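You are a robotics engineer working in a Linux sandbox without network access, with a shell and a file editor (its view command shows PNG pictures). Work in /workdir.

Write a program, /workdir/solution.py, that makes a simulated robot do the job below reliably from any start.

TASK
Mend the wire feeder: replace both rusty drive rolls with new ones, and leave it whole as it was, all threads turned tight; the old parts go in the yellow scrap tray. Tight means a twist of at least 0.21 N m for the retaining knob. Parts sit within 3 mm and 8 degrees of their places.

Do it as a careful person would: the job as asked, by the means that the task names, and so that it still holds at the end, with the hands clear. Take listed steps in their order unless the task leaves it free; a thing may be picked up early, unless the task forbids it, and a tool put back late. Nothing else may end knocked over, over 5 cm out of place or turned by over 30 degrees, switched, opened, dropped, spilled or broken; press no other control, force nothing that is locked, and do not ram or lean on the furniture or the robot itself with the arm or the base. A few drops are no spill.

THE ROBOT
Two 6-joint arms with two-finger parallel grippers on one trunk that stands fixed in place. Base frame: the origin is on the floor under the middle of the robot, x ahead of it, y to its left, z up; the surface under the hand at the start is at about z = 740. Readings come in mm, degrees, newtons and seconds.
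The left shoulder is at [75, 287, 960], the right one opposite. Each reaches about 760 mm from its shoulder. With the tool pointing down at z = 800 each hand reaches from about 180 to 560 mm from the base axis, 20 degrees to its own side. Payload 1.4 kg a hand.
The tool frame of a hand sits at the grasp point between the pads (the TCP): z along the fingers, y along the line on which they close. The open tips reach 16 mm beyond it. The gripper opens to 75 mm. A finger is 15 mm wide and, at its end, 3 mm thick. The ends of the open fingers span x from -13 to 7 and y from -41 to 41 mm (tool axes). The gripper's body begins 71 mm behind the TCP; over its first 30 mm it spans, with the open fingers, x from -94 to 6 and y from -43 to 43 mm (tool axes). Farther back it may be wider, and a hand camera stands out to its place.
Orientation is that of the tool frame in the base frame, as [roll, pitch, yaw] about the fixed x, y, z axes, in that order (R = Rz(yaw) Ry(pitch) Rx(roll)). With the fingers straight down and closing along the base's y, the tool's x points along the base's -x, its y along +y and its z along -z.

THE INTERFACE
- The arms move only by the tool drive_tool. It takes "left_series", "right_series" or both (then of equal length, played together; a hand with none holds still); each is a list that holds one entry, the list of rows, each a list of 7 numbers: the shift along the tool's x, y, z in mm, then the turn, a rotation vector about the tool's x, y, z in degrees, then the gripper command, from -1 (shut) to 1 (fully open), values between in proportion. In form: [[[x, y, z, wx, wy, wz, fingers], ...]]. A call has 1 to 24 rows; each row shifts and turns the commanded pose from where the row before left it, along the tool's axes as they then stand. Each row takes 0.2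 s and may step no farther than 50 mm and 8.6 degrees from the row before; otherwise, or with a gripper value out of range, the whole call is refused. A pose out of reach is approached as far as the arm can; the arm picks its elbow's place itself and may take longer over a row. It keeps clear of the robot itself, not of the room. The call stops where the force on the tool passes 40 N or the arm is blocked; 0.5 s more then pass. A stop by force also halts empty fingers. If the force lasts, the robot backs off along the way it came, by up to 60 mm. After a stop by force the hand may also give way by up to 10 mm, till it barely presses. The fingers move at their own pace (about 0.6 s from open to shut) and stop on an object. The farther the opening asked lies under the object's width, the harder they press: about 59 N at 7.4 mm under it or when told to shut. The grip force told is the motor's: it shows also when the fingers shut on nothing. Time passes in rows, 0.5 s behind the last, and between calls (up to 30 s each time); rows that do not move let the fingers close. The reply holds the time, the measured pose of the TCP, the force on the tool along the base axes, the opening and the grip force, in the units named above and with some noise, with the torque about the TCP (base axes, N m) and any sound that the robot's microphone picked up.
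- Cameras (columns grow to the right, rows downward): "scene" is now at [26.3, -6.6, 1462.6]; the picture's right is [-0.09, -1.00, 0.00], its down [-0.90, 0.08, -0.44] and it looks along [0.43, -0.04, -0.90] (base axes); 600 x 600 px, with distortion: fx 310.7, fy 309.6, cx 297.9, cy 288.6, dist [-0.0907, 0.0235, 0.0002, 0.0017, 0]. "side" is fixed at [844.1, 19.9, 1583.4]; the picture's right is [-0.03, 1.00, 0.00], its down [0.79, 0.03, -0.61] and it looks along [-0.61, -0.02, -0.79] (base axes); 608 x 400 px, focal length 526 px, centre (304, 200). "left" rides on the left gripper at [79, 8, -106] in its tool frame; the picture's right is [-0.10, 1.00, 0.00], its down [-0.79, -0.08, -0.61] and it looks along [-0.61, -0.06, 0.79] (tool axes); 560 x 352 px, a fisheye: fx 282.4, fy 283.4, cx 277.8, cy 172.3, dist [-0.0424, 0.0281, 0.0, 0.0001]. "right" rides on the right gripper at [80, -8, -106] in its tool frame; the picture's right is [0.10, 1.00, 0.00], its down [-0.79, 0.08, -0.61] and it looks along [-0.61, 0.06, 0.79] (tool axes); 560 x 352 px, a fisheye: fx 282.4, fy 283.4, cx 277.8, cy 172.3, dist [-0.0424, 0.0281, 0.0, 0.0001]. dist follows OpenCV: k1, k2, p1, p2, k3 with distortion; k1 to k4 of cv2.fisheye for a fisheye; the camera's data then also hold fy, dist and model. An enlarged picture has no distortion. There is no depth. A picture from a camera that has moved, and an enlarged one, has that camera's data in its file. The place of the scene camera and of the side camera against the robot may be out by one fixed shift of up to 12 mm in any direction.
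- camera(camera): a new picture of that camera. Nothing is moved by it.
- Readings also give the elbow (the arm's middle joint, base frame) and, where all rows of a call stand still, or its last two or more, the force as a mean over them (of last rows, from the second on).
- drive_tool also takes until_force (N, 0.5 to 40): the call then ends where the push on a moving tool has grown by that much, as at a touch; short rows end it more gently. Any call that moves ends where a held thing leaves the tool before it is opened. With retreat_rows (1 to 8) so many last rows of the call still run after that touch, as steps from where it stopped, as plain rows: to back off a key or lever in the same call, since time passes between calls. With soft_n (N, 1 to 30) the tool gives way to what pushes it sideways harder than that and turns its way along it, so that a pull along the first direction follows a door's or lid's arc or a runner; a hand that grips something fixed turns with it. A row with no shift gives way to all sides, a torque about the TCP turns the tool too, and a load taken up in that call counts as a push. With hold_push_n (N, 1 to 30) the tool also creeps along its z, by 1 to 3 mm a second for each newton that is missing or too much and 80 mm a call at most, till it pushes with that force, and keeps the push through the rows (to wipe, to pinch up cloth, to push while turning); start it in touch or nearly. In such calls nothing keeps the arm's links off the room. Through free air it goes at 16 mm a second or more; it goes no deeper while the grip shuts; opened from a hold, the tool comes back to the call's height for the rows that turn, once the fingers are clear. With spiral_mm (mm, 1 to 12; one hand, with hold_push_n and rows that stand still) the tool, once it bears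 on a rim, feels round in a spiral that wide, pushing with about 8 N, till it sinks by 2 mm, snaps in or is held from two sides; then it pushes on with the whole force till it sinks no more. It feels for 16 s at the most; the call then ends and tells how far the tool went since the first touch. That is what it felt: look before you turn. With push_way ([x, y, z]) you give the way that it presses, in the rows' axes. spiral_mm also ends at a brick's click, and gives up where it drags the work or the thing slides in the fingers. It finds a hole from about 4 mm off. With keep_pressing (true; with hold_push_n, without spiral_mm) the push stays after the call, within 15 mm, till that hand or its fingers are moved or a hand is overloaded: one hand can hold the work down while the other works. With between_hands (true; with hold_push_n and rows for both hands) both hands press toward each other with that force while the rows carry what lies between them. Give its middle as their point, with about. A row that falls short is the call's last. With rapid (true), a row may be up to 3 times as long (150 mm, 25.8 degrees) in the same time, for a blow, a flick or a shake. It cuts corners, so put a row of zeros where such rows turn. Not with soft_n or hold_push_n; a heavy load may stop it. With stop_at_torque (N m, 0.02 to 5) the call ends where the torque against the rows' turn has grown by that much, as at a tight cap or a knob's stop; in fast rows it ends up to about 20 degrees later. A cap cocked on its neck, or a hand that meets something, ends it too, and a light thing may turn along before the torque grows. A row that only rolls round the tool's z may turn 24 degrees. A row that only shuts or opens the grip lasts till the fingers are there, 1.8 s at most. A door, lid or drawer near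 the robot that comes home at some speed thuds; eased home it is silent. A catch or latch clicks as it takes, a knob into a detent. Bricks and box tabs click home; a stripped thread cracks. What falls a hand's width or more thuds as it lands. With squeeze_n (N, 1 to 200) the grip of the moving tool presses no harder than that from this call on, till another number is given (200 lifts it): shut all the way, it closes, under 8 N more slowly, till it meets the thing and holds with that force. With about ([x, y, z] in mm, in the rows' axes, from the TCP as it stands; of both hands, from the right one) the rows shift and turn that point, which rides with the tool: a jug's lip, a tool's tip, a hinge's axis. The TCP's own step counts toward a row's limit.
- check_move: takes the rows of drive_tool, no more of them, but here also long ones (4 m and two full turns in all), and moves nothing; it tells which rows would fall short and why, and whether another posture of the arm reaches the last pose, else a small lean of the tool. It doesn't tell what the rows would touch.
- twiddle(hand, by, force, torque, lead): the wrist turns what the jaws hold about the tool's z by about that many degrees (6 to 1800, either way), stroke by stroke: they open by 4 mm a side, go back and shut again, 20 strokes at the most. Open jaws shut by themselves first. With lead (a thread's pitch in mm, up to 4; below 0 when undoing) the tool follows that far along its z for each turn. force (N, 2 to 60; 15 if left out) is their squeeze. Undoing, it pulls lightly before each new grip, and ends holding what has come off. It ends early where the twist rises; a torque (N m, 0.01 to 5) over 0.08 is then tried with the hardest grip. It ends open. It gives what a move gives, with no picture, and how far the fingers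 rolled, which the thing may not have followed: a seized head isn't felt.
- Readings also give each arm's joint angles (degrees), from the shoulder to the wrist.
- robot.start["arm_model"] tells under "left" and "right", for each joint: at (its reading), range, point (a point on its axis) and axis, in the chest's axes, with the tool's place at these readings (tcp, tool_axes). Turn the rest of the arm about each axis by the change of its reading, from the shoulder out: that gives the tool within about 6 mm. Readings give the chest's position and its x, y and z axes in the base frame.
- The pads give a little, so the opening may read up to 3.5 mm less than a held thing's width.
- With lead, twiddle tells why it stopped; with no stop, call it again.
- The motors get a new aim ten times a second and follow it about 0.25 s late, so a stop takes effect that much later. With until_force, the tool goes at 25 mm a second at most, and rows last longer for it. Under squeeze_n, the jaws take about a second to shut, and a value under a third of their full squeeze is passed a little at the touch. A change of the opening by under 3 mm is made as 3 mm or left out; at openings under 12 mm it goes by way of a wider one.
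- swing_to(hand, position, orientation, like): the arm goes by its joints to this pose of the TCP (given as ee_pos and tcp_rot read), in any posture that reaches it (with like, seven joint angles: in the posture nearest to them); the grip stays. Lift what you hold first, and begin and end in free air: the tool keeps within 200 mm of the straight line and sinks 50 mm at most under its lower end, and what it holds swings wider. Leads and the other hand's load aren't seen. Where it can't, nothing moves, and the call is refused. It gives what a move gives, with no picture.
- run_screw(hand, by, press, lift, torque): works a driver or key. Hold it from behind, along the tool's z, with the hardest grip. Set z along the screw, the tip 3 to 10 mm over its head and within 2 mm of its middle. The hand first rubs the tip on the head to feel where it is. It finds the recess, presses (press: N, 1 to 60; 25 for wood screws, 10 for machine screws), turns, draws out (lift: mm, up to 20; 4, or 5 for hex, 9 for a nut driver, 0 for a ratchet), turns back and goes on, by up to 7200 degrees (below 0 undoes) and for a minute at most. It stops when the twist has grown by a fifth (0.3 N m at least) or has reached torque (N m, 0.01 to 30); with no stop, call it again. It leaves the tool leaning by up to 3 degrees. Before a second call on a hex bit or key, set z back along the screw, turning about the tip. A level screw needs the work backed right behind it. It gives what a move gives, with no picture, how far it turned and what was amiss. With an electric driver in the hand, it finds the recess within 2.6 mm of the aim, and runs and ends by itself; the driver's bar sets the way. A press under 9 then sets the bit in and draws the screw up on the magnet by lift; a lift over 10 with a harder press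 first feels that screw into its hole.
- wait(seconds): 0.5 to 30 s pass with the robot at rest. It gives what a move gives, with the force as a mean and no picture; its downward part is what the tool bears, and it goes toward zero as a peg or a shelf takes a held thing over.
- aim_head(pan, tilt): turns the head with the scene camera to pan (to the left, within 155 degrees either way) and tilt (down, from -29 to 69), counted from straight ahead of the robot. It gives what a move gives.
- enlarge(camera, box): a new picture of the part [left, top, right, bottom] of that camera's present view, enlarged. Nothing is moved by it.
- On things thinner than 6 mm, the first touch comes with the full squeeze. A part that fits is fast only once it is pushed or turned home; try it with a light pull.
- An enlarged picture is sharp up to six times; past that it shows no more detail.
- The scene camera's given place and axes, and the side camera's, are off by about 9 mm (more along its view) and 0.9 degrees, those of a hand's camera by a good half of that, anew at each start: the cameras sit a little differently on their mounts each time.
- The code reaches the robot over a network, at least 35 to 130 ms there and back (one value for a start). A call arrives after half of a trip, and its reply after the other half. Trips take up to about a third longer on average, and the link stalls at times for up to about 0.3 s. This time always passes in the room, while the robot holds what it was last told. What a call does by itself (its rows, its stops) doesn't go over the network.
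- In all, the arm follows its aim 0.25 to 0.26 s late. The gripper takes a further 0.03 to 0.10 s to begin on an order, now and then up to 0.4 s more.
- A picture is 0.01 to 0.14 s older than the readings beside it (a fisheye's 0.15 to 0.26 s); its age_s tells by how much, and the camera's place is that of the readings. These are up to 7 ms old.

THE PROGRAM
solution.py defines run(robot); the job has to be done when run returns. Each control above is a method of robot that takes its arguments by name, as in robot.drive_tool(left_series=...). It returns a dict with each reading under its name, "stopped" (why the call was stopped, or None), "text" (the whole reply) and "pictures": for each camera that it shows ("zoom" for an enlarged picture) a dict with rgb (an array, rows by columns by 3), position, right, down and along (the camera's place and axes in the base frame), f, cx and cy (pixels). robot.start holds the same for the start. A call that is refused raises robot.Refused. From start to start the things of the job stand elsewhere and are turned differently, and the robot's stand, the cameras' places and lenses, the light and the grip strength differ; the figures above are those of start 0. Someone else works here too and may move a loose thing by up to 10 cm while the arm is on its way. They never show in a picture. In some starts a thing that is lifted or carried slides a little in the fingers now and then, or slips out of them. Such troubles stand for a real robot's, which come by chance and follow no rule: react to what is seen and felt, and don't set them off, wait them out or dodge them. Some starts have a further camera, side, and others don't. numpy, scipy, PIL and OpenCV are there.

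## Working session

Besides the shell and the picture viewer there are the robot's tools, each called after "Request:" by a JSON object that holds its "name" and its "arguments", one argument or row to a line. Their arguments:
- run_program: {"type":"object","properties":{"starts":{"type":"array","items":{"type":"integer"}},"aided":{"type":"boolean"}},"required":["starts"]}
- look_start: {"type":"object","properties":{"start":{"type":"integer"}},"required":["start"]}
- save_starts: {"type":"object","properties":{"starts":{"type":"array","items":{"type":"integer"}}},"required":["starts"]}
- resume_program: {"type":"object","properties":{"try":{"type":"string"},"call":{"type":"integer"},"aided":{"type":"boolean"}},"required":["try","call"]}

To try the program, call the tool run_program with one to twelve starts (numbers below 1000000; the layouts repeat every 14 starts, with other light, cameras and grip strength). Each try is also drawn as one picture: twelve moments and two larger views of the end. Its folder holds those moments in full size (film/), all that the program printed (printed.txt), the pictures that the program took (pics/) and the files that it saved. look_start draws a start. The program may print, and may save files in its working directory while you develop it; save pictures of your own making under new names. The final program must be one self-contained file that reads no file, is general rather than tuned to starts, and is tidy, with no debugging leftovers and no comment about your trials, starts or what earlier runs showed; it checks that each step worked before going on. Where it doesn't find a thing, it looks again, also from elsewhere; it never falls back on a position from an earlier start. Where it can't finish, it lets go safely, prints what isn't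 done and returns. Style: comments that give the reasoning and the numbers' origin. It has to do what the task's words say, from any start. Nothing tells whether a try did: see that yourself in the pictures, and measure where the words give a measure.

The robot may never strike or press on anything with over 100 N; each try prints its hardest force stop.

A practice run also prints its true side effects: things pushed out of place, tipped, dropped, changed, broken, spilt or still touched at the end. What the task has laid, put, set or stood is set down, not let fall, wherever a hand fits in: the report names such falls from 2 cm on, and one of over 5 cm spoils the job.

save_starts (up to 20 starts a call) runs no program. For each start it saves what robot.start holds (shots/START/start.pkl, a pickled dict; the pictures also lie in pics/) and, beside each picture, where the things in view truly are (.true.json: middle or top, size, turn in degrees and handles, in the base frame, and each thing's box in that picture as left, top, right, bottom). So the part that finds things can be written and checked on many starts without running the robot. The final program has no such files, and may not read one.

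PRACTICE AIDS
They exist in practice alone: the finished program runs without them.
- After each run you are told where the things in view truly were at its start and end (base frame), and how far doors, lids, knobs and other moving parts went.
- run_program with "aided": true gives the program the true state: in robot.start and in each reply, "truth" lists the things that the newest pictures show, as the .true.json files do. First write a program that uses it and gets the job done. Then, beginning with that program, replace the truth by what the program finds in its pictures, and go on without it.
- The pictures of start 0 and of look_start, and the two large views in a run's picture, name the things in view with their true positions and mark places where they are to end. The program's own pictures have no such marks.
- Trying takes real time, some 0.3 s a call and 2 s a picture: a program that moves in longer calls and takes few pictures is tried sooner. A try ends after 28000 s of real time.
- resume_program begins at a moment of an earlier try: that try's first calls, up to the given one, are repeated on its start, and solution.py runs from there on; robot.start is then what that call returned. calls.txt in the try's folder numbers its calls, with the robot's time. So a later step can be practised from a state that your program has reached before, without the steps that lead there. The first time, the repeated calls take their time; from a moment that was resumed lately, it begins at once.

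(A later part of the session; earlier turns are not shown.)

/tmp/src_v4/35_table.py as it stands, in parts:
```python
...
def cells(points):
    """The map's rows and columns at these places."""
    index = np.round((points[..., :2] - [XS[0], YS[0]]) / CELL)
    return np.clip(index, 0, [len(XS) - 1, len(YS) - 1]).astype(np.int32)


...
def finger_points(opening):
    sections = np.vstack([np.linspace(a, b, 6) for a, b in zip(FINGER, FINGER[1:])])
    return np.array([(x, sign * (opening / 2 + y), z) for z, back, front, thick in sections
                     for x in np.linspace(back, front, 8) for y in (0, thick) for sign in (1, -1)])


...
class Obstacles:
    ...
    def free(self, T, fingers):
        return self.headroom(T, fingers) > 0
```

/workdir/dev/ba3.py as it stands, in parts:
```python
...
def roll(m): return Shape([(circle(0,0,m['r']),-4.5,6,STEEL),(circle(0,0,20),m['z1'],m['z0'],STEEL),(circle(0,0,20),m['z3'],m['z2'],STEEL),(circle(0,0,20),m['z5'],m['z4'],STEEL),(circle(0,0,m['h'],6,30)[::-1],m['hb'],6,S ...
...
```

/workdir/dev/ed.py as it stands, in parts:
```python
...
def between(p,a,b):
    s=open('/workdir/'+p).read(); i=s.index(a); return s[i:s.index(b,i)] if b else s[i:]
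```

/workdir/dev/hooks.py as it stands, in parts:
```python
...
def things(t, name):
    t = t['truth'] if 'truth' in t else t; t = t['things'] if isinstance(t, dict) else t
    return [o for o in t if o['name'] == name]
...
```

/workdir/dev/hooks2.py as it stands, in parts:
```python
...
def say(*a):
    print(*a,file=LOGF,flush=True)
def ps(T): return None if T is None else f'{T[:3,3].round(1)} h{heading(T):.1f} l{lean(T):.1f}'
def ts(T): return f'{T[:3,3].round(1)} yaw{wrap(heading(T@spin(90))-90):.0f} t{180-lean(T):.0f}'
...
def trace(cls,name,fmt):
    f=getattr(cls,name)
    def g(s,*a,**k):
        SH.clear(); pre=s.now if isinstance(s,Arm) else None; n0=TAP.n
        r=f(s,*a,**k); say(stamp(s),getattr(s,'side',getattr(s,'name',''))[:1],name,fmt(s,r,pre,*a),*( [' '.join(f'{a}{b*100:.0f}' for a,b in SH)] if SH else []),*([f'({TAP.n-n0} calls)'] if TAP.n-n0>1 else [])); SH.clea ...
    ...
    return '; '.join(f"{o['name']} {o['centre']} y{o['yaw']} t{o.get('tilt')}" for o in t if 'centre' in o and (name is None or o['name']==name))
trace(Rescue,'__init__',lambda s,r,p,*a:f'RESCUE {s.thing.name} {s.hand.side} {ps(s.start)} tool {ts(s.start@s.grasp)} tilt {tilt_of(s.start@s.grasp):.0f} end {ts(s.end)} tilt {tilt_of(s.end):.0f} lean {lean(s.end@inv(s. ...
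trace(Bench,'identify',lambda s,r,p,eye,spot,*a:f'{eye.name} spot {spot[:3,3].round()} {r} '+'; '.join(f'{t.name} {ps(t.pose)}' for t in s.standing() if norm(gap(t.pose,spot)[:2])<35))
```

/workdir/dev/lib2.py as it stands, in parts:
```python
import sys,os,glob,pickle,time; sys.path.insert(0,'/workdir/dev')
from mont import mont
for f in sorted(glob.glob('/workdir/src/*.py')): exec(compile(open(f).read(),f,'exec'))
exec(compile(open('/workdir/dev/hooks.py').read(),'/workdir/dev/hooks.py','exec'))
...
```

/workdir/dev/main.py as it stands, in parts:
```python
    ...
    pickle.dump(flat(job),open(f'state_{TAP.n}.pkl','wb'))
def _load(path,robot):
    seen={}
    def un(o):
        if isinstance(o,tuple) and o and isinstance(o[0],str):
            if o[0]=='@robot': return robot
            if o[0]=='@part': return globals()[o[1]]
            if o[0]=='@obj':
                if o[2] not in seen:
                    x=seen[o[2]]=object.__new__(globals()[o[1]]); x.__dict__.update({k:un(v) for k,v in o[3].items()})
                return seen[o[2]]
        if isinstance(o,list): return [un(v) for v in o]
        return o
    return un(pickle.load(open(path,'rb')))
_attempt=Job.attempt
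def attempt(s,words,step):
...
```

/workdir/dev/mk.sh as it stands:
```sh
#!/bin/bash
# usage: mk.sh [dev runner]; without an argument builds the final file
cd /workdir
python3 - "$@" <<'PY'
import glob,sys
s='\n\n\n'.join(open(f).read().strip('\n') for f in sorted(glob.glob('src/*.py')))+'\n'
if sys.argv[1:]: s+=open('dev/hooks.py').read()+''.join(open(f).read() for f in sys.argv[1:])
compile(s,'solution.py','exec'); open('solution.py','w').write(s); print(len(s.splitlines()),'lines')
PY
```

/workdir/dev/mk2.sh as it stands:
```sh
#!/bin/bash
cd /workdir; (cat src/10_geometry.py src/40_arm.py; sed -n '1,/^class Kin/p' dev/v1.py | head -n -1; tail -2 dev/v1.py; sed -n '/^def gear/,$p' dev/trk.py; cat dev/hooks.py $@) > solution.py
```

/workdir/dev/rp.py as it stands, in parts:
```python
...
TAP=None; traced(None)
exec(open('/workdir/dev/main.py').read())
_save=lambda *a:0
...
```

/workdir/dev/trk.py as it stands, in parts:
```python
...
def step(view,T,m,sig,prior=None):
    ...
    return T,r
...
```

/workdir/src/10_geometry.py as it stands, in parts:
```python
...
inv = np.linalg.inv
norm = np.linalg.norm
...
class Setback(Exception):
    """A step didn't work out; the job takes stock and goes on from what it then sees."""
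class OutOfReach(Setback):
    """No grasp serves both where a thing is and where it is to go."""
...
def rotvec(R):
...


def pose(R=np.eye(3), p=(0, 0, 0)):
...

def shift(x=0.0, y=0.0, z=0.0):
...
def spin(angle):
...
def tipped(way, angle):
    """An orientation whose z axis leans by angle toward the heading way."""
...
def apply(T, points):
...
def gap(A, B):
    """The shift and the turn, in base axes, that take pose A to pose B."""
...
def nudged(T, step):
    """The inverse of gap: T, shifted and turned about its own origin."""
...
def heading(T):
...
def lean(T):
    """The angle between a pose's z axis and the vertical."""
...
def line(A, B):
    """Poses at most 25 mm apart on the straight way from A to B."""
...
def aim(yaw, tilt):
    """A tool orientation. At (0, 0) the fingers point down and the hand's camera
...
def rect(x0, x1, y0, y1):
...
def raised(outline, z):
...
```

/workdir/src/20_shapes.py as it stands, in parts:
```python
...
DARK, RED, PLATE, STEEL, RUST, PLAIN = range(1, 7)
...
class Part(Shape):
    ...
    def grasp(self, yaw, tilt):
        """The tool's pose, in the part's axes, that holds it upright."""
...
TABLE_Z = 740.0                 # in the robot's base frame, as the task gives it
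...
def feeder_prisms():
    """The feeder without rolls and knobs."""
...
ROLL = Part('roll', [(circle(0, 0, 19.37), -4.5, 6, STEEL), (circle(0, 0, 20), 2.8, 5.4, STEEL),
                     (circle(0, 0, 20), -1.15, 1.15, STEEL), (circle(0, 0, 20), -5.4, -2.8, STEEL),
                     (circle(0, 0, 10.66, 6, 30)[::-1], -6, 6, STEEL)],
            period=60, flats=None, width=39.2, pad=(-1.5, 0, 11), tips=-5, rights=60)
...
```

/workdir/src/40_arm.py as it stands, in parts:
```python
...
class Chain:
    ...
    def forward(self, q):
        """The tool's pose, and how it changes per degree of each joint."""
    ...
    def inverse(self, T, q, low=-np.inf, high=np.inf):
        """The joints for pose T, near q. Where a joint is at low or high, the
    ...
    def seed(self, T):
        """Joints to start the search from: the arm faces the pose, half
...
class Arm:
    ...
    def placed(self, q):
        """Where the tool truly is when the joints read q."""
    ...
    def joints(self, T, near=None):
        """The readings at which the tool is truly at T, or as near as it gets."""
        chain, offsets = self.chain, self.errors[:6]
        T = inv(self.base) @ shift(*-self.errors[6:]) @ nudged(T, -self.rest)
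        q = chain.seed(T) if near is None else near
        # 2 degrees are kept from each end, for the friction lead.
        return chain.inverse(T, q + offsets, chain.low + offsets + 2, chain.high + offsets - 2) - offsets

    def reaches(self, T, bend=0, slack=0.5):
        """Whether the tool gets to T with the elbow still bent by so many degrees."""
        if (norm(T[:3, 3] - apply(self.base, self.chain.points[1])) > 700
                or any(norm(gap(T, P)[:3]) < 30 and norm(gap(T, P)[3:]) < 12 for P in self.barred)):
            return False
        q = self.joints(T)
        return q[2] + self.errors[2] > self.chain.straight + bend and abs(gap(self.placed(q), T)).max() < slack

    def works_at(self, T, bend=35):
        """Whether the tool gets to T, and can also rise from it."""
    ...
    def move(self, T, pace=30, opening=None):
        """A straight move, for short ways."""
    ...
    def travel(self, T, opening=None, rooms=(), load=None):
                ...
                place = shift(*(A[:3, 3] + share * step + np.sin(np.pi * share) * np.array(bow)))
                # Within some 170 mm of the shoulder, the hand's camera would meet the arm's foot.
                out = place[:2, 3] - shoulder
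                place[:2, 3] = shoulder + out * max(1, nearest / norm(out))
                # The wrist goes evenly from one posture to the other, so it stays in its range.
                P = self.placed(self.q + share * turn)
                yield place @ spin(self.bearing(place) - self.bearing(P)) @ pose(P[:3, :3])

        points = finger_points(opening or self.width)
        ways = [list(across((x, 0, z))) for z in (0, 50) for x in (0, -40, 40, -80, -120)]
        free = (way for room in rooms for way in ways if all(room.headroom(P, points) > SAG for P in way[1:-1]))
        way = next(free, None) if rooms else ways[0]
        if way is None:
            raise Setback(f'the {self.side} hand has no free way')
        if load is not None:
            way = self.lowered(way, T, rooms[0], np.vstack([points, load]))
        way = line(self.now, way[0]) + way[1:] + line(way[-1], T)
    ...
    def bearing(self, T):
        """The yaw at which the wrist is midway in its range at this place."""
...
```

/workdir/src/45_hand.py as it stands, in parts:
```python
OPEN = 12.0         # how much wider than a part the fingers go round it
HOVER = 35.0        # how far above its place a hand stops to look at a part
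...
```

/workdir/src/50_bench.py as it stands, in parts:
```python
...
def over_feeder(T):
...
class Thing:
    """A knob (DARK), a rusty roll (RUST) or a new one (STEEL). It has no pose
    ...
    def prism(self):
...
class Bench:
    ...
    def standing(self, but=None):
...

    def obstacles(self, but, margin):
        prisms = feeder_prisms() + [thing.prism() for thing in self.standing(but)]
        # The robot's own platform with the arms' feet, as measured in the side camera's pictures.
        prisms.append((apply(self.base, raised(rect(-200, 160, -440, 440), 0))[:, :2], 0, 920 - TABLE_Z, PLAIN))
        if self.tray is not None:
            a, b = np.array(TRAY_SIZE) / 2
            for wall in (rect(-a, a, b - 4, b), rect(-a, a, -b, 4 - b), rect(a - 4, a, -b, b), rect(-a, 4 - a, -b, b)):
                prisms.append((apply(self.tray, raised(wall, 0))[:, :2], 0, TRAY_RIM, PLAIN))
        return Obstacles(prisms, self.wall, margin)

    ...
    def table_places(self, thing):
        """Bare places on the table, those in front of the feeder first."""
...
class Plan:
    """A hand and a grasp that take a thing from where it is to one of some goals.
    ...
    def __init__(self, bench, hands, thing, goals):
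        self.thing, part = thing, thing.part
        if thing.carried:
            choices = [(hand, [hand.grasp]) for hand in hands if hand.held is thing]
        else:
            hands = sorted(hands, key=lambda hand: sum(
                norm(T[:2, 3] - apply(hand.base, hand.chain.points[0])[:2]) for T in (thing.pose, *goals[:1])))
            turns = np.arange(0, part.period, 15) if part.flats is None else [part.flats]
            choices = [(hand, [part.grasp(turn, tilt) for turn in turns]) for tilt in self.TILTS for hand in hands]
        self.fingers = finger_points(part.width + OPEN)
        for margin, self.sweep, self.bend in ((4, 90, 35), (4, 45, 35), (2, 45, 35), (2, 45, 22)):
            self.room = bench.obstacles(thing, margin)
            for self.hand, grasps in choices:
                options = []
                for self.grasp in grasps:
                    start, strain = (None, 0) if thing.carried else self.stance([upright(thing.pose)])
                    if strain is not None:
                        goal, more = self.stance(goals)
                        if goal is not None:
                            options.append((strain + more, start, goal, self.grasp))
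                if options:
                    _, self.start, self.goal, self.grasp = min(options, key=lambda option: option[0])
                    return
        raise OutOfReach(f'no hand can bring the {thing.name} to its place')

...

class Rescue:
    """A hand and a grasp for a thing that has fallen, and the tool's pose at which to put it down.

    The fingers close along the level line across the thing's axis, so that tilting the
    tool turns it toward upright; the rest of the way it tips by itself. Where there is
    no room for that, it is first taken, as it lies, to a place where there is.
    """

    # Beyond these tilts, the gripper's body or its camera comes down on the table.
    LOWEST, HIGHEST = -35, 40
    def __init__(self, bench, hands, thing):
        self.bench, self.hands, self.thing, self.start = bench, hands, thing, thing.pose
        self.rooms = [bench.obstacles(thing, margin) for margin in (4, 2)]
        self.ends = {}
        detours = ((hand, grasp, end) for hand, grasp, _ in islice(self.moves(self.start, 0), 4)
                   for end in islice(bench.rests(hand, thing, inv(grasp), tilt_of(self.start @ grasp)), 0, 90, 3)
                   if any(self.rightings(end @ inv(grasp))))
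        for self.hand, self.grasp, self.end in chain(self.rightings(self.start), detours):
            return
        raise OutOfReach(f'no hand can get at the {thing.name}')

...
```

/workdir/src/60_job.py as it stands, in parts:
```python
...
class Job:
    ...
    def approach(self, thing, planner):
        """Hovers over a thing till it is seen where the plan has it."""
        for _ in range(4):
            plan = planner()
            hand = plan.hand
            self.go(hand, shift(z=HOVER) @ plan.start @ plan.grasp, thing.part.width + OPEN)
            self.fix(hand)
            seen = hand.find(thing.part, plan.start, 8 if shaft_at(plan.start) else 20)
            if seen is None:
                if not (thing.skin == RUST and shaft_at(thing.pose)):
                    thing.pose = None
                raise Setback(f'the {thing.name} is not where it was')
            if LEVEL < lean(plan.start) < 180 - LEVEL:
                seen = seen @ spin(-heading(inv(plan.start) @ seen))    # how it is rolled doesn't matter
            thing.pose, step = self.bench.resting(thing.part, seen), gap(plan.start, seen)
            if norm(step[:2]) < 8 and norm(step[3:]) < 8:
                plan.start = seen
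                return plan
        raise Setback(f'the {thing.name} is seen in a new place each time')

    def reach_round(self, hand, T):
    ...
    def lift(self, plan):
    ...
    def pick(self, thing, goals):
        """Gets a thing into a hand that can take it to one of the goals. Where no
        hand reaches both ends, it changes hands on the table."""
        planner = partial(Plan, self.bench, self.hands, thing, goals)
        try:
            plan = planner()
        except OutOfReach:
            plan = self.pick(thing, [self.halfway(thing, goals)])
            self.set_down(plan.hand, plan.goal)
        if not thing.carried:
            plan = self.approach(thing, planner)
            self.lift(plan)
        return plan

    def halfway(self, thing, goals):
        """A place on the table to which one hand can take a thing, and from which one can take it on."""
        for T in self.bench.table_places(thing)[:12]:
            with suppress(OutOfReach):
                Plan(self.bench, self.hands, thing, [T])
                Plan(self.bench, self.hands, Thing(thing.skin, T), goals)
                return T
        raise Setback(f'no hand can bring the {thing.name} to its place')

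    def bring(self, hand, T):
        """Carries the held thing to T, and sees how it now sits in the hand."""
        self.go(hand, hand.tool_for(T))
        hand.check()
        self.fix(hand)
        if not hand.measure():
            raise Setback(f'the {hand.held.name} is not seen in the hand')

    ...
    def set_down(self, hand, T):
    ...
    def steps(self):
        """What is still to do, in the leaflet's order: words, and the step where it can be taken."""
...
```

```bash
cd /workdir && sed -n 42,82p runs/034_start133/log.txt | cut -c1-150; python3 - <<'EOF'
import cv2,numpy as np
a=[cv2.resize(cv2.imread(f'shots/{s}/pics/000_side.png'),None,fx=2,fy=2,interpolation=cv2.INTER_CUBIC) for s in (7,8)]
cv2.imwrite('/tmp/a.png',np.vstack(a))
EOF
```

```text
190 10 -120 True [ 64.  23. 132.  18.  80. -55.] left hand would fall short: row 3, 4 (row 3: the arm would meet the robot's body; short by 40.0 mm an
190 10 -105 True [ 64.  23. 132.  16.  81. -40.] left hand would fall short: row 3, 4 (row 3: the arm would meet the robot's body; short by 41.0 mm an
190 10 -90 True [ 63.  23. 133.  15.  83. -26.] left hand would fall short: row 3, 4 (row 3: the arm would meet the robot's body; short by 41.0 mm and
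190 10 -75 True [ 63.  23. 133.  14.  86. -11.] left hand would fall short: row 3, 4 (row 3: the arm would meet the robot's body; short by 40.0 mm and
190 10 -60 True [ 62.  23. 133.  13.  88.   3.] left hand would fall short: row 3, 4 (row 3: the arm would meet the robot's body; short by 39.0 mm and
190 10 -45 True [ 62.  23. 133.  14.  91.  17.] left hand would fall short: row 3, 4 (row 3: the arm would meet the robot's body; short by 38.0 mm and
190 10 -30 True [ 61.  23. 133.  15.  93.  31.] left hand would fall short: row 3, 4 (row 3: the arm would meet the robot's body; short by 25.0 mm and
190 10 0 True [ 60.  23. 132.  19.  97.  61.] left hand would fall short: row 4 (row 4: the arm would meet the robot's body; short by 7.0 mm and 0.0 d
190 0 -120 True [ 69.  28. 126.  25.  88. -50.] left hand would fall short: row 3, 4 (row 3: the arm would meet the robot's body; short by 42.0 mm and
190 0 -105 True [ 67.  29. 124.  26.  88. -37.] left hand would fall short: row 3, 4 (row 3: the arm would meet the robot's body; short by 42.0 mm and
190 0 -90 True [ 66.  30. 122.  27.  88. -23.] left hand would fall short: row 3, 4 (row 3: the arm would meet the robot's body; short by 42.0 mm and 
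190 0 -75 True [ 64.  31. 121.  27.  88. -10.] left hand would fall short: row 3, 4 (row 3: the arm would meet the robot's body; short by 41.0 mm and 
190 0 -60 True [ 62.  31. 121.  27.  88.   3.] left hand would fall short: row 3, 4 (row 3: the arm would meet the robot's body; short by 40.0 mm and 
190 0 -45 True [ 60.  31. 122.  27.  88.  16.] left hand would fall short: row 3, 4 (row 3: the arm would meet the robot's body; short by 39.0 mm and 
190 0 -30 True [ 58.  30. 123.  27.  88.  29.] left hand would fall short: row 4 (row 4: the arm would meet the robot's body; short by 77.0 mm and 0.0
190 0 0 True [ 55.  28. 127.  25.  88.  56.] every row is in reach
190 -10 -120 True [ 73.  34. 118.  34.  95. -46.] left hand would fall short: row 3, 4 (row 3: the arm would meet the robot's body; short by 45.0 mm a
190 -10 -105 True [ 71.  36. 114.  37.  93. -33.] left hand would fall short: row 3, 4 (row 3: the arm would meet the robot's body; short by 45.0 mm a
190 -10 -90 True [ 68.  38. 111.  39.  92. -21.] left hand would fall short: row 3, 4 (row 3: the arm would meet the robot's body; short by 44.0 mm an
190 -10 -75 True [ 65.  39. 110.  41.  90.  -9.] left hand would fall short: row 3, 4 (row 3: the arm would meet the robot's body; short by 42.0 mm an
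190 -10 -60 True [ 62.  39. 109.  41.  87.   2.] left hand would fall short: row 3, 4 (row 3: the arm would meet the robot's body; short by 39.0 mm an
190 -10 -45 True [ 59.  39. 110.  40.  85.  14.] left hand would fall short: row 3, 4 (row 3: the arm would meet the robot's body; short by 38.0 mm an
190 -10 -30 True [ 56.  38. 112.  39.  83.  26.] every row is in reach
190 -10 0 True [ 51.  33. 120.  32.  80.  51.] every row is in reach
190 -20 -120 True [ 76.  41. 110.  43. 101. -41.] left hand would fall short: row 3, 4 (row 3: the arm would meet the robot's body; short by 46.0 mm a
190 -20 -105 True [ 73.  44. 104.  48.  98. -30.] left hand would fall short: row 3, 4 (row 3: the arm would meet the robot's body; short by 45.0 mm a
190 -20 -90 True [ 69.  47. 100.  52.  95. -19.] left hand would fall short: row 3, 4 (row 3: the arm would meet the robot's body; short by 45.0 mm an
190 -20 -75 True [65. 48. 97. 54. 91. -8.] left hand would fall short: row 3, 4 (row 3: the arm would meet the robot's body; short by 42.0 mm and 0.0 
190 -20 -60 True [62. 48. 97. 54. 87.  2.] left hand would fall short: row 3, 4 (row 3: the arm would meet the robot's body; short by 39.0 mm and 0.0 
190 -20 -45 True [58. 48. 98. 53. 83. 13.] left hand would fall short: row 3, 4 (row 3: the arm would meet the robot's body; short by 35.0 mm and 0.0 
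190 -20 -30 True [ 54.  46. 101.  51.  80.  23.] every row is in reach
190 -20 0 True [ 47.  40. 112.  41.  73.  46.] every row is in reach
190 -30 -120 True [ 79.  49. 101.  53. 107. -36.] left hand would fall short: row 3, 4 (row 3: the arm would meet the robot's body; short by 47.0 mm a
190 -30 -105 True [ 75.  53.  93.  59. 102. -26.] left hand would fall short: row 3, 4 (row 3: the arm would meet the robot's body; short by 46.0 mm a
190 -30 -90 True [ 71.  56.  88.  64.  97. -16.] left hand would fall short: row 3, 4 (row 3: the arm would meet the robot's body; short by 46.0 mm an
190 -30 -75 True [66. 58. 84. 67. 92. -7.] left hand would fall short: row 3, 4 (row 3: the arm would meet the robot's body; short by 43.0 mm and 2.0 
190 -30 -60 True [61. 58. 83. 68. 87.  2.] left hand would fall short: row 3, 4 (row 3: the arm would meet the robot's body; short by 40.0 mm and 3.0 
190 -30 -45 True [57. 57. 85. 66. 82. 11.] left hand would fall short: row 3, 4 (row 3: the arm would meet the robot's body; short by 34.0 mm and 2.0 
190 -30 -30 True [52. 55. 89. 63. 77. 20.] every row is in reach
190 -30 0 True [ 44.  48. 104.  50.  67.  41.] every row is in reach
```

View /tmp/a.png

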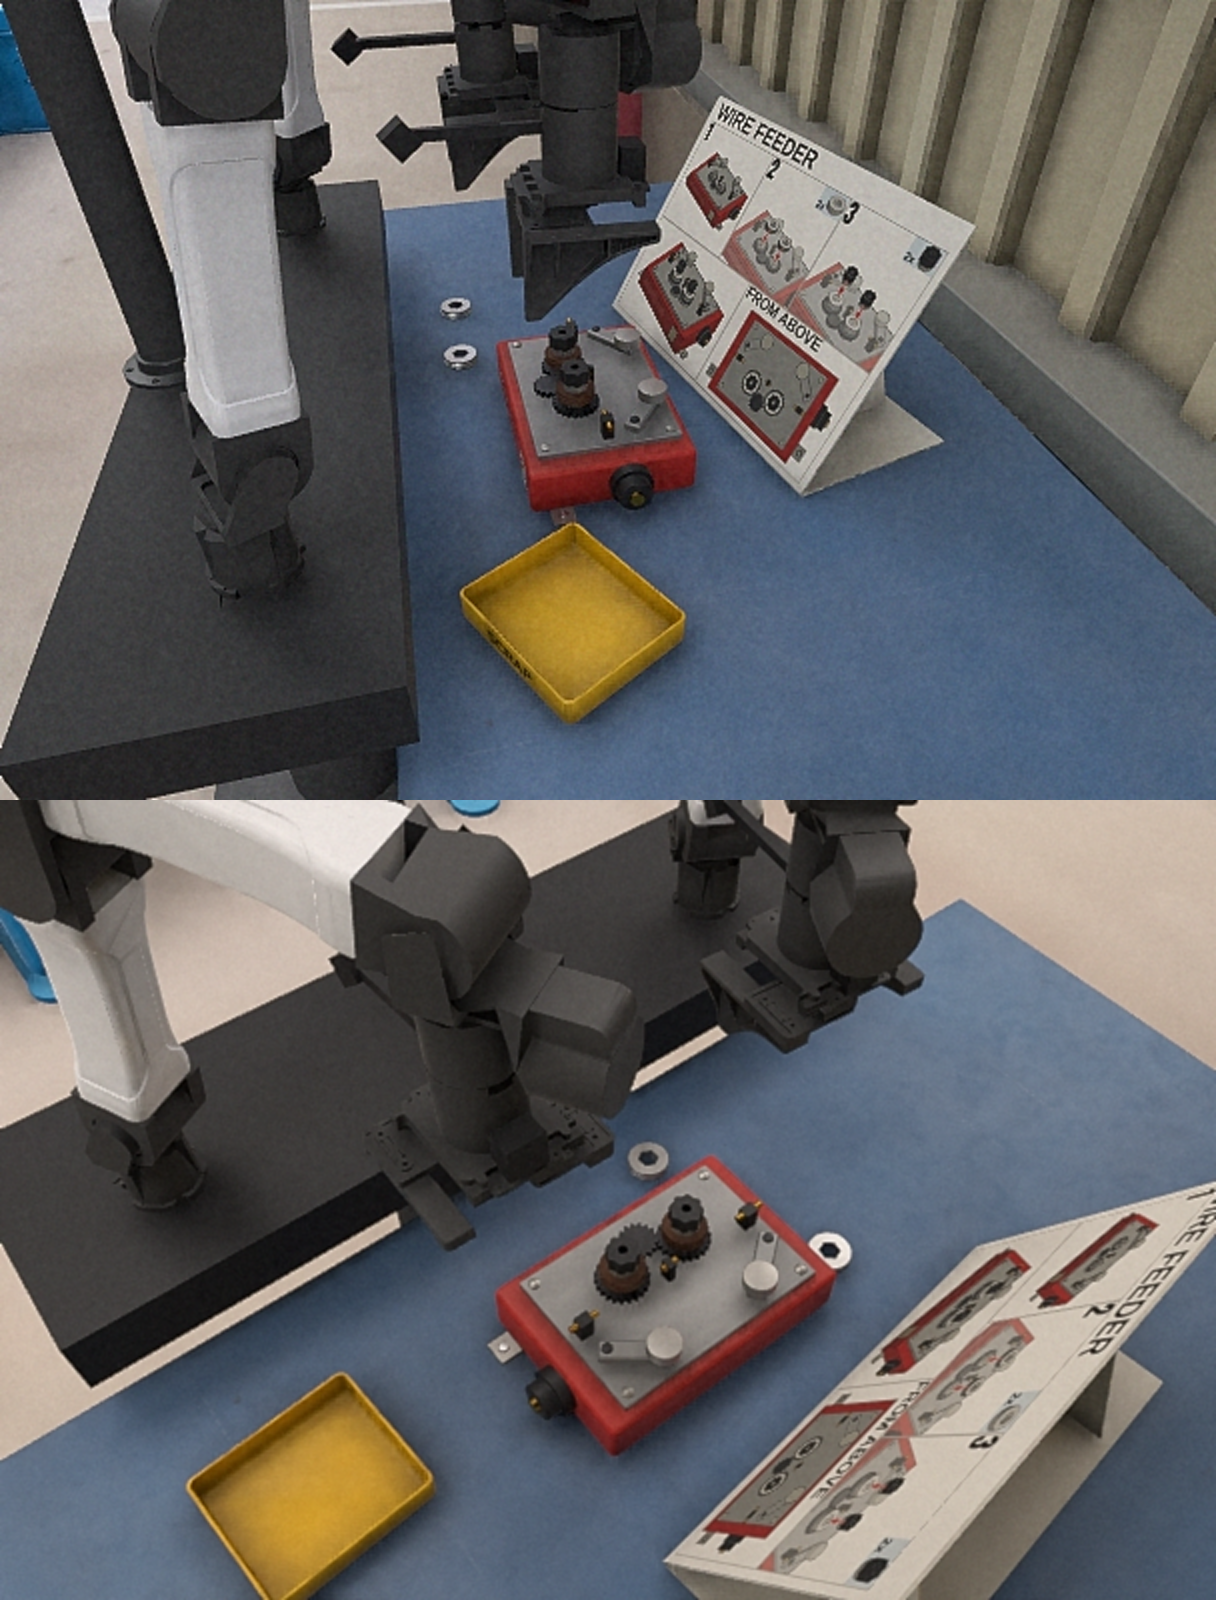

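```bash
cd /workdir && cat > dev/x1.py <<'EOF'

def probe(job):
    r=job.robot; roll=job.bench.things[2]
    rooms=[job.bench.obstacles(roll,m) for m in (2,4,8)]
    def ok(hand,T):
        rows=[];C=hand.command
        for U in (shift(60,0,200)@T,shift(z=150)@T,shift(z=110)@T,shift(z=75)@T,shift(z=35)@T,T):
            F=hand.chain.forward(hand.joints(U))[0]; D=inv(C)@F; C=F
            rows.append([*D[:3,3].tolist(),*rotvec(D[:3,:3]).tolist(),0.35])
        t=r.check_move(**{hand.side+'_series':[rows]})['text']
        return ('R' if 'every row' in t else 'b' if 'body' in t else 'x')+str(sum(m.free(T,finger_points(51)) for m in rooms))
    for hand,sg in zip(job.hands,(1,-1)):
        say(hand.side,'reading-true',gap(hand.placed(hand.joints(roll.pose@ROLL.grasp(0,0))),hand.base@hand.chain.forward(hand.joints(roll.pose@ROLL.grasp(0,0)))[0]).round(1))
        for x in (206,212,218,224,230):
            P=shift(*(roll.pose[:3,3]+[x-204,0 if sg>0 else -96,0]))
            say(x,[ok(hand,P@ROLL.grasp(sg*yaw,10)) for yaw in (-120,-105,-90,-75,-60,-45)])
    hand=job.hands[0]
    for x in (180,190,204):
        for a in (10,20,30):
            P=shift(*(roll.pose[:3,3]+[x-204,0,0]))
            say('lean',x,a,[ok(hand,P@tipped(0,a)@aim(yaw,0)@shift(2,0,-15.5)) for yaw in (-120,-105,-90,-75,-60,-45)])
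    raise SystemExit
RESUME=('033_start133',186,probe)
EOF
dev/mk.sh dev/hooks2.py dev/main.py dev/x1.py
```

```text
2056 lines
```

Request:
{"name": "resume_program", "arguments": {
  "try": "033_start133",
  "call": 186,
  "aided": true
}}

```text
start 133: the program ran to its end; ended at 344 s after 114 calls; force stops 0; side effects: none; picture: runs/035_start133/film.png
truly, at the start (base frame, mm): drive roll middle [239.0, 115.0, 746.0], turned 164.0 degrees; drive roll middle [244.0, 234.0, 746.0], turned 37.0 degrees; retaining knob middle [345.0, -16.0, 835.0], turned -90.0 degrees; retaining knob middle [345.0, -84.0, 835.0], turned -90.0 degrees; rusty drive roll middle [345.0, -16.0, 817.0], turned -90.0 degrees; rusty drive roll middle [345.0, -84.0, 817.0], turned -90.0 degrees; feeder scrap top [292.0, -318.0, 744.0], turned -62.0 degrees; yellow scrap tray middle [292.0, -318.0, 755.0], turned -62.0 degrees; wire feeder leaflet middle [593.0, 13.0, 873.0], turned -77.0 degrees
truly, at the end (base frame, mm): drive roll middle [204.0, 48.0, 746.0], turned 169.0 degrees; drive roll middle [345.0, -16.0, 817.0], turned 90.0 degrees; retaining knob middle [310.0, 22.0, 810.0], turned 180.0 degrees; retaining knob middle [312.0, -124.0, 810.0], turned 180.0 degrees; rusty drive roll middle [309.0, -342.0, 750.0], turned -153.0 degrees; rusty drive roll middle [279.0, -289.0, 750.0], turned -153.0 degrees; feeder scrap top [292.0, -318.0, 744.0], turned -62.0 degrees; yellow scrap tray middle [292.0, -318.0, 755.0], turned -62.0 degrees
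```

```bash
cd /workdir && cat runs/035_start133/log.txt | cut -c1-200
```

```text
===== [186] finding the feeder
left reading-true [-15.   -3.9   3.1  -1.9   1.3   0.4]
206 ['b0', 'b0', 'b0', 'b0', 'b0', 'b0']
212 ['b0', 'b0', 'b0', 'b0', 'b0', 'b0']
218 ['b0', 'b0', 'R0', 'b0', 'b0', 'b0']
224 ['b0', 'b0', 'R2', 'R0', 'R0', 'b0']
230 ['b0', 'b0', 'R3', 'R1', 'R0', 'b0']
right reading-true [-24.   10.5   0.5   3.3  -0.2  -0. ]
206 ['b0', 'b0', 'b0', 'b0', 'b0', 'b0']
212 ['b0', 'b0', 'b0', 'b0', 'b0', 'b0']
218 ['b0', 'b0', 'b0', 'b0', 'b0', 'b0']
224 ['b0', 'b0', 'b2', 'b0', 'b0', 'b0']
230 ['b0', 'b0', 'R3', 'R2', 'b0', 'b0']
lean 180 10 ['b0', 'b0', 'b0', 'b0', 'b0', 'b0']
lean 180 20 ['b0', 'b0', 'b0', 'b0', 'b0', 'b0']
lean 180 30 ['b0', 'b0', 'b0', 'b0', 'b0', 'b0']
lean 190 10 ['b0', 'b0', 'b0', 'b0', 'b0', 'b0']
lean 190 20 ['b0', 'b0', 'b0', 'b0', 'b0', 'R0']
lean 190 30 ['b0', 'b0', 'b0', 'b0', 'b0', 'R0']
lean 204 10 ['b0', 'b0', 'R0', 'R0', 'R0', 'R0']
lean 204 20 ['b0', 'b0', 'R0', 'R0', 'R0', 'R0']
lean 204 30 ['b0', 'R0', 'R0', 'R0', 'R0', 'R0']
```

```bash
cd /workdir && cat dev/ed.py && cp -r src /tmp/src_v5 && cat > /tmp/e3.py <<'EOF'
import sys; sys.path.insert(0,'/workdir/dev')
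def edit(f,a,b):
    p='/workdir/src/'+f; s=open(p).read(); assert s.count(a)==1,(f,a,s.count(a)); open(p,'w').write(s.replace(a,b))
edit('40_arm.py','''        chain, offsets = self.chain, self.errors[:6]
        T = inv(self.base) @ shift(*-self.errors[6:]) @ nudged(T, -self.rest)
        q = chain.seed(T) if near is None else near
        # 2 degrees are kept from each end, for the friction lead.
        return chain.inverse(T, q + offsets, chain.low + offsets + 2, chain.high + offsets - 2) - offsets
''','''        T = inv(self.base) @ shift(*-self.errors[6:]) @ nudged(T, -self.rest)
        q, offsets = self.chain.seed(T) if near is None else near, self.errors[:6]
        # 2 degrees are kept from each end, for the friction lead.
        return self.chain.inverse(T, q + offsets, self.chain.low + offsets + 2, self.chain.high + offsets - 2) - offsets
''')
edit('40_arm.py','norm(gap(T, P)[3:]) < 12 for','norm(gap(T, P)[3:]) < 18 for')
edit('40_arm.py','points = finger_points(opening or self.width)','points = finger_points(self.width if opening is None else opening)')
edit('50_bench.py','''        # The robot's own platform with the arms' feet, as measured in the side camera's pictures.
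        prisms.append((apply(self.base, raised(rect(-200, 160, -440, 440), 0))''','''        # The robot's own platform, as measured in the side camera's pictures and with check_move.
        prisms.append((apply(self.base, raised(rect(-200, 163, -440, 440), 0))''')
edit('50_bench.py','''    def obstacles(self, but, margin):
        prisms = feeder_prisms() + [thing.prism() for thing in self.standing(but)]
        # The robot's own platform, as measured in the side camera's pictures and with check_move.
        prisms.append((apply(self.base, raised(rect(-200, 163, -440, 440), 0))[:, :2], 0, 920 - TABLE_Z, PLAIN))
''','''    def obstacles(self, but, margin, overhead=True):
        prisms = feeder_prisms() + [thing.prism() for thing in self.standing(but)]
        if overhead:    # the robot's own platform, as measured in the side camera's pictures and with check_move
            prisms.append((apply(self.base, raised(rect(-200, 163, -440, 440), 0))[:, :2], 0, 920 - TABLE_Z, PLAIN))
''')
edit('50_bench.py','''        self.thing, part = thing, thing.part
        if thing.carried:''','''        self.thing, part = thing, thing.part
        self.opening = part.width + OPEN
        if thing.carried:''')
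edit('50_bench.py','''        self.fingers = finger_points(part.width + OPEN)
        for margin, self.sweep''','''        self.fingers = finger_points(self.opening)
        for margin, self.sweep''')
edit('50_bench.py','''        self.bench, self.hands, self.thing, self.start = bench, hands, thing, thing.pose
''','''        self.bench, self.hands, self.thing, self.start = bench, hands, thing, thing.pose
        self.opening = thing.part.width + OPEN
''')
edit('50_bench.py','''        fingers = finger_points(part.width + OPEN)
        for room, (yaw''','''        fingers = finger_points(self.opening)
        for room, (yaw''')
edit('50_bench.py','''class Rescue:
''','''def feasible(bench, hands, thing, goals):
    with suppress(OutOfReach):
        return bool(Plan(bench, hands, thing, goals))
    return False


class Tow:
    """A hand, its pose and a step that draw a roll out from where the fingers can't get round it,
    as next to the robot's platform. The shut tips go into the bore, so the tool may lean its way."""

    opening = 0.0
    TIP = np.array([-2, 0, 15.5])   # the middle of the shut tips, which fill the bore when 6 mm deep in it

    def __init__(self, bench, hands, roll):
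        self.start, fingers = roll.pose, finger_points(self.opening)
        room, ground = bench.obstacles(roll, 4), bench.obstacles(roll, ROLL.radius, overhead=False)
        for length, way in product((30, 50, 70), (0, 30, -30, 60, -60, 90, -90, 135, -135, 180)):
            self.step = spin(way) @ shift(length) @ spin(-way)
            path = line(self.start, self.step @ self.start)
            if any(ground.near[tuple(cells(T[:3, 3]))] for T in path):
                continue
            for angle, self.hand, turn in product((20, 30), hands, steps(90, 15)):
                tool = (shift(*self.start[:3, 3]) @ tipped(way, angle)
                        @ aim(self.hand.bearing(self.start) + turn - way, 0) @ shift(*-self.TIP))
                if all(room.free(T, fingers) and self.hand.works_at(T) for T in (tool, self.step @ tool)):
                    self.grasp = inv(self.start) @ tool
                    if feasible(bench, hands, Thing(roll.skin, path[-1]), path[-1:]):
                        return
                    break
        raise OutOfReach(f'no hand can get at the {roll.name}')


class Rescue:
''')
edit('60_job.py','plan.start @ plan.grasp, thing.part.width + OPEN)','plan.start @ plan.grasp, plan.opening)')
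edit('60_job.py','''        """Gets a thing into a hand that can take it to one of the goals. Where no
        hand reaches both ends, it changes hands on the table."""
        planner = partial(Plan, self.bench, self.hands, thing, goals)
        try:
            plan = planner()
        except OutOfReach:
            plan = self.pick(thing, [self.halfway(thing, goals)])
            self.set_down(plan.hand, plan.goal)
        if not thing.carried:
            plan = self.approach(thing, planner)
            self.lift(plan)
        return plan

    def halfway(self, thing, goals):
        """A place on the table to which one hand can take a thing, and from which one can take it on."""
        for T in self.bench.table_places(thing)[:12]:
            with suppress(OutOfReach):
                Plan(self.bench, self.hands, thing, [T])
                Plan(self.bench, self.hands, Thing(thing.skin, T), goals)
                return T
        raise Setback(f'no hand can bring the {thing.name} to its place')
''','''        """Gets a thing into a hand that can take it to one of the goals. A roll that can't be grasped
        is first drawn out; where no hand reaches both ends, the thing changes hands on the table."""
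        can = partial(feasible, self.bench, self.hands)
        if thing.part is ROLL and not (thing.carried or over_feeder(thing.pose) or can(thing, [thing.pose])):
            self.tow(thing)
        if not can(thing, goals):
            halfway = (T for T in self.bench.table_places(thing)[:12]
                       if can(thing, [T]) and can(Thing(thing.skin, T), goals))
            place = next(halfway, None)
            if place is None:
                raise Setback(f'no hand can bring the {thing.name} to its place')
            plan = self.pick(thing, [place])
            self.set_down(plan.hand, plan.goal)
        planner = partial(Plan, self.bench, self.hands, thing, goals)
        if thing.carried:
            return planner()
        plan = self.approach(thing, planner)
        self.lift(plan)
        return plan

    def tow(self, roll):
        """Draws a roll along the table; the look that comes before each grasp tells if it followed."""
        plan = self.approach(roll, partial(Tow, self.bench, self.hands, roll))
        hand, tool = plan.hand, plan.start @ plan.grasp
        self.reach_round(hand, tool)
        hand.move(plan.step @ tool, 5)
        hand.move(shift(z=HOVER) @ hand.now, 10)
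        roll.pose = plan.step @ roll.pose
''')
EOF
python3 /tmp/e3.py && cat >> dev/hooks2.py <<'EOF'
trace(Tow,'__init__',lambda s,r,p,*a:f'TOW {s.hand.side} {ps(s.start)} tool {ts(s.start@s.grasp)} step {s.step[:3,3].round()}')
EOF
cat > dev/t43.py <<'EOF'
from lib2 import *
OFFLINE=True
src=open('/workdir/dev/main.py').read(); exec(src[src.index('def _load'):src.index('_attempt=')])
job=_load('/workdir/runs/033_start133/state_186.pkl',None); b=job.bench; roll=b.things[2]; P0=roll.pose.copy()
for y in (48,150,230,-60,-200):
  for x in (224,212,204,190,180):
    roll.pose=shift(x-204,y-48)@P0; t=time.time(); f=feasible(b,job.hands,roll,[roll.pose]); t1=time.time()-t
    try: p=Tow(b,job.hands,roll); T=p.start@p.grasp; r=(p.hand.side,p.step[:2,3].round(),round(heading(T@spin(90))-90),round(180-lean(T)))
    except OutOfReach: r=None
    print(x,y,f,r,round(t1,1),round(time.time()-t-t1,1))
EOF
cd dev && python3 t43.py
```

```text
def edit(p,*pairs):
    p='/workdir/'+p; s=open(p).read()
    for a,b in pairs:
        assert s.count(a)==1,(p,a,s.count(a)); s=s.replace(a,b)
    open(p,'w').write(s)
def between(p,a,b):
    s=open('/workdir/'+p).read(); i=s.index(a); return s[i:s.index(b,i)] if b else s[i:]
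224 48 True ('left', array([15., 26.]), -101, 20) 0.0 0.1
212 48 False ('left', array([15., 26.]), -89, 20) 0.1 0.2
204 48 False ('left', array([25., 43.]), -92, 30) 0.1 0.4
190 48 False None 0.1 0.2
180 48 False None 0.1 0.2
224 150 True ('left', array([30.,  0.]), -117, 20) 0.1 0.0
212 150 False ('left', array([30.,  0.]), -103, 20) 0.1 0.1
204 150 False ('left', array([30.,  0.]), -89, 20) 0.1 0.1
190 150 False ('left', array([43., 25.]), -96, 30) 0.1 0.4
180 150 False None 0.1 0.2
224 230 True ('left', array([30.,  0.]), -113, 20) 0.0 0.1
212 230 False ('left', array([30.,  0.]), -99, 20) 0.1 0.1
204 230 False ('left', array([ 15., -26.]), -68, 30) 0.1 0.7
190 230 False ('left', array([50.,  0.]), -103, 30) 0.1 0.5
180 230 False ('left', array([70.,  0.]), -88, 30) 0.1 0.5
224 -60 True ('left', array([15., 26.]), -95, 20) 0.0 0.1
212 -60 False ('left', array([15., 26.]), -97, 20) 0.1 0.2
204 -60 False None 0.1 0.3
190 -60 False None 0.1 0.2
180 -60 False None 0.1 0.2
224 -200 True ('right', array([ 26., -15.]), -254, 20) 0.1 0.3
212 -200 False ('right', array([ 26., -15.]), -250, 30) 0.1 0.3
204 -200 False None 0.1 0.6
190 -200 False ('right', array([ 43., -25.]), 82, 30) 0.1 0.3
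180 -200 False ('right', array([ 43., -25.]), 84, 30) 0.1 0.3
```

```bash
cd /workdir && cat > /tmp/e4.py <<'EOF'
import sys; sys.path.insert(0,'/workdir/dev')
from ed import *
edit('src/50_bench.py',(between('src/50_bench.py','class Tow:','class Rescue:'),'''class Tow:
    """A hand and its way that draw a roll out from where the fingers can't get round it, as next to the
    robot's platform. The shut tips go into the bore, so the tool may lean, and it straightens as it goes."""

    opening = 0.0
    TIP = np.array([-2, 0, 15.5])   # the middle of the shut tips, which fill the bore when 6 mm deep in it

    def __init__(self, bench, hands, roll):
        self.start, fingers = shift(*roll.pose[:3, 3]), finger_points(self.opening)
        room, ground = bench.obstacles(roll, 4), bench.obstacles(roll, ROLL.radius, overhead=False)
        for length, way in product((30, 45, 60, 80), sorted(steps(180, 30), key=abs)):
            self.goal = self.start @ spin(way) @ shift(length) @ spin(-way)
            if (any(ground.near[tuple(cells(T[:3, 3]))] for T in line(self.start, self.goal))
                    or not feasible(bench, hands, Thing(roll.skin, self.goal), [self.goal])):
                continue
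            for angle, toward, self.hand, turn in product((20, 30), {0, way}, hands, steps(90, 15)):
                self.grasp, end = (tipped(toward, slant) @ aim(self.hand.bearing(self.start) + turn - toward, 0)
                                   @ shift(*-self.TIP) for slant in (angle, 10))
                tool, self.end = self.start @ self.grasp, self.goal @ end
                if all(room.free(T, fingers) and self.hand.works_at(T) for T in [tool] + line(tool, self.end)):
                    return
        raise OutOfReach(f'no hand can get at the {roll.name}')


'''))
edit('src/60_job.py',(between('src/60_job.py',"        hand, tool = plan.hand, plan.start @ plan.grasp\n        self.reach_round(hand, tool)\n        hand.move(plan.step",'    def bring'),'''        hand = plan.hand
        self.reach_round(hand, shift(*plan.start[:3, 3]) @ plan.grasp)
        hand.move(plan.end, 4)
        hand.move(shift(z=HOVER) @ hand.now, 10)
        roll.pose = plan.goal

'''))
edit('dev/hooks2.py',("step {s.step[:3,3].round()}","end {ts(s.end)}"))
edit('dev/t43.py',("p.step[:2,3].round()","gap(p.start,p.goal)[:2].round()"))
EOF
python3 /tmp/e4.py; cd dev && python3 t43.py
```

```text
224 48 True ('right', array([15., 26.]), -251, 20) 0.0 0.5
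212 48 False ('left', array([ 15., -26.]), -86, 20) 0.1 0.5
204 48 False ('left', array([15., 26.]), -88, 20) 0.1 0.7
190 48 False ('right', array([ 39., -22.]), -259, 30) 0.1 1.9
180 48 False ('left', array([39., 22.]), -93, 30) 0.1 2.0
224 150 True ('left', array([30.,  0.]), -117, 20) 0.1 0.1
212 150 False ('left', array([30.,  0.]), -103, 20) 0.1 0.1
204 150 False ('left', array([30.,  0.]), -89, 20) 0.1 0.1
190 150 False ('left', array([45.,  0.]), -92, 30) 0.1 1.7
180 150 False ('left', array([39., 22.]), -94, 30) 0.1 2.0
224 230 True ('left', array([30.,  0.]), -113, 20) 0.0 0.1
212 230 False ('left', array([30.,  0.]), -99, 20) 0.1 0.1
204 230 False ('left', array([ 15., -26.]), -84, 20) 0.1 0.6
190 230 False ('left', array([45.,  0.]), -103, 30) 0.1 1.8
180 230 False ('left', array([ 39., -22.]), -88, 30) 0.1 1.9
224 -60 True ('right', array([ 15., -26.]), -261, 20) 0.0 0.5
212 -60 False ('left', array([ 15., -26.]), -96, 20) 0.1 0.5
204 -60 False ('left', array([ 22., -39.]), -97, 20) 0.1 2.0
190 -60 False ('left', array([39., 22.]), -100, 30) 0.1 2.0
180 -60 False ('right', array([ 52., -30.]), -269, 30) 0.1 3.4
224 -200 True ('right', array([ 26., -15.]), -59, 20) 0.1 0.3
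212 -200 False ('right', array([ 26., -15.]), -58, 20) 0.1 0.3
204 -200 False ('right', array([ 39., -22.]), -266, 20) 0.1 2.0
190 -200 False ('right', array([ 39., -22.]), -262, 30) 0.1 1.9
180 -200 False ('right', array([ 52., -30.]), 84, 30) 0.1 3.4
```

```bash
cd /workdir && cat > /tmp/e4.py <<'EOF'
import sys; sys.path.insert(0,'/workdir/dev')
from ed import *
edit('src/50_bench.py',(between('src/50_bench.py','class Tow:','class Rescue:'),'''class Tow:
    """A hand and its way that draw a roll out from where the fingers can't get round it, as next to the
    robot's platform. The shut tips go into the bore, so the tool may lean, and it straightens as it goes."""

    opening = 0.0
    TIP = np.array([-2, 0, 15.5])   # the middle of the shut tips, which fill the bore when 6 mm deep in it
    LAG = 6.0                       # their play in the bore, and the arm's friction

    def __init__(self, bench, hands, roll):
        self.start, here, fingers = roll.pose, shift(*roll.pose[:3, 3]), finger_points(self.opening)
        room, ground = bench.obstacles(roll, 4), bench.obstacles(roll, ROLL.radius, overhead=False)
        for length, way in product((30, 45, 60, 80), sorted(steps(180, 30), key=abs)):
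            self.goal, short = (here @ spin(way) @ shift(far) @ spin(-way) for far in (length, length - self.LAG))
            if (any(ground.near[tuple(cells(T[:3, 3]))] for T in line(here, self.goal))
                    or not all(feasible(bench, hands, Thing(roll.skin, T), [T]) for T in (short, self.goal))):
                continue
            for angle, toward, self.hand, turn in product((20, 30), {0, way}, hands, sorted(steps(90, 15), key=abs)):
                tool, self.end = (T @ tipped(toward, slant) @ aim(self.hand.bearing(here) + turn - toward, 0)
                                  @ shift(*-self.TIP) for T, slant in ((here, angle), (self.goal, 10)))
                if all(room.free(T, fingers) and self.hand.works_at(T) for T in [tool] + line(tool, self.end)):
                    self.grasp = inv(self.start) @ tool
                    return
        raise OutOfReach(f'no hand can get at the {roll.name}')


'''))
edit('src/60_job.py',("shift(*plan.start[:3, 3]) @ plan.grasp","plan.start @ plan.grasp"))
EOF
python3 /tmp/e4.py; cd dev && python3 t43.py | head -15; cd ..; echo "RESUME=('033_start133',186)" > dev/x1.py; dev/mk.sh dev/hooks2.py dev/main.py dev/x1.py
```

```text
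224 48 True ('right', array([15., 26.]), -251, 20) 0.0 0.7
212 48 False ('left', array([15., 26.]), -103, 20) 0.1 0.6
204 48 False ('right', array([ 22., -39.]), -264, 20) 0.1 2.1
190 48 False ('right', array([52., 30.]), -262, 30) 0.1 3.6
180 48 False ('right', array([52., 30.]), 66, 30) 0.1 3.4
224 150 True ('left', array([30.,  0.]), -54, 20) 0.1 0.1
212 150 False ('left', array([30.,  0.]), -56, 20) 0.1 0.1
204 150 False ('left', array([30.,  0.]), -73, 20) 0.1 0.2
190 150 False ('left', array([45.,  0.]), -92, 30) 0.1 1.7
180 150 False ('left', array([60.,  0.]), -94, 30) 0.1 3.2
224 230 True ('left', array([30.,  0.]), -50, 20) 0.0 0.2
212 230 False ('left', array([30.,  0.]), -67, 20) 0.1 0.2
204 230 False ('left', array([45.,  0.]), -68, 20) 0.1 1.8
190 230 False ('left', array([60.,  0.]), -53, 30) 0.1 3.4
180 230 False ('left', array([60.,  0.]), -71, 30) 0.1 3.3
2074 lines
```

Request:
{"name": "resume_program", "arguments": {
  "try": "033_start133",
  "call": 186,
  "aided": true
}}

```text
start 133: the program ran to its end; ended at 665 s after 216 calls; force stops 0; side effects: none; picture: runs/036_start133/film.png
truly, at the start (base frame, mm): drive roll middle [239.0, 115.0, 746.0], turned 164.0 degrees; drive roll middle [244.0, 234.0, 746.0], turned 37.0 degrees; retaining knob middle [345.0, -16.0, 835.0], turned -90.0 degrees; retaining knob middle [345.0, -84.0, 835.0], turned -90.0 degrees; rusty drive roll middle [345.0, -16.0, 817.0], turned -90.0 degrees; rusty drive roll middle [345.0, -84.0, 817.0], turned -90.0 degrees; feeder scrap top [292.0, -318.0, 744.0], turned -62.0 degrees; yellow scrap tray middle [292.0, -318.0, 755.0], turned -62.0 degrees; wire feeder leaflet middle [593.0, 13.0, 873.0], turned -77.0 degrees
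truly, at the end (base frame, mm): drive roll middle [345.0, -84.0, 817.0], turned -30.0 degrees; drive roll middle [345.0, -16.0, 817.0], turned 90.0 degrees; retaining knob middle [345.0, -16.0, 835.0], turned -94.0 degrees; retaining knob middle [345.0, -84.0, 835.0], turned -93.0 degrees; rusty drive roll middle [309.0, -342.0, 750.0], turned -153.0 degrees; rusty drive roll middle [279.0, -289.0, 750.0], turned -153.0 degrees; feeder scrap top [292.0, -318.0, 744.0], turned -62.0 degrees; yellow scrap tray middle [292.0, -318.0, 755.0], turned -62.0 degrees
Setback in fitting the right new roll: no hand can bring the new roll to its place.
Both rolls are replaced and both knobs are tight.
```

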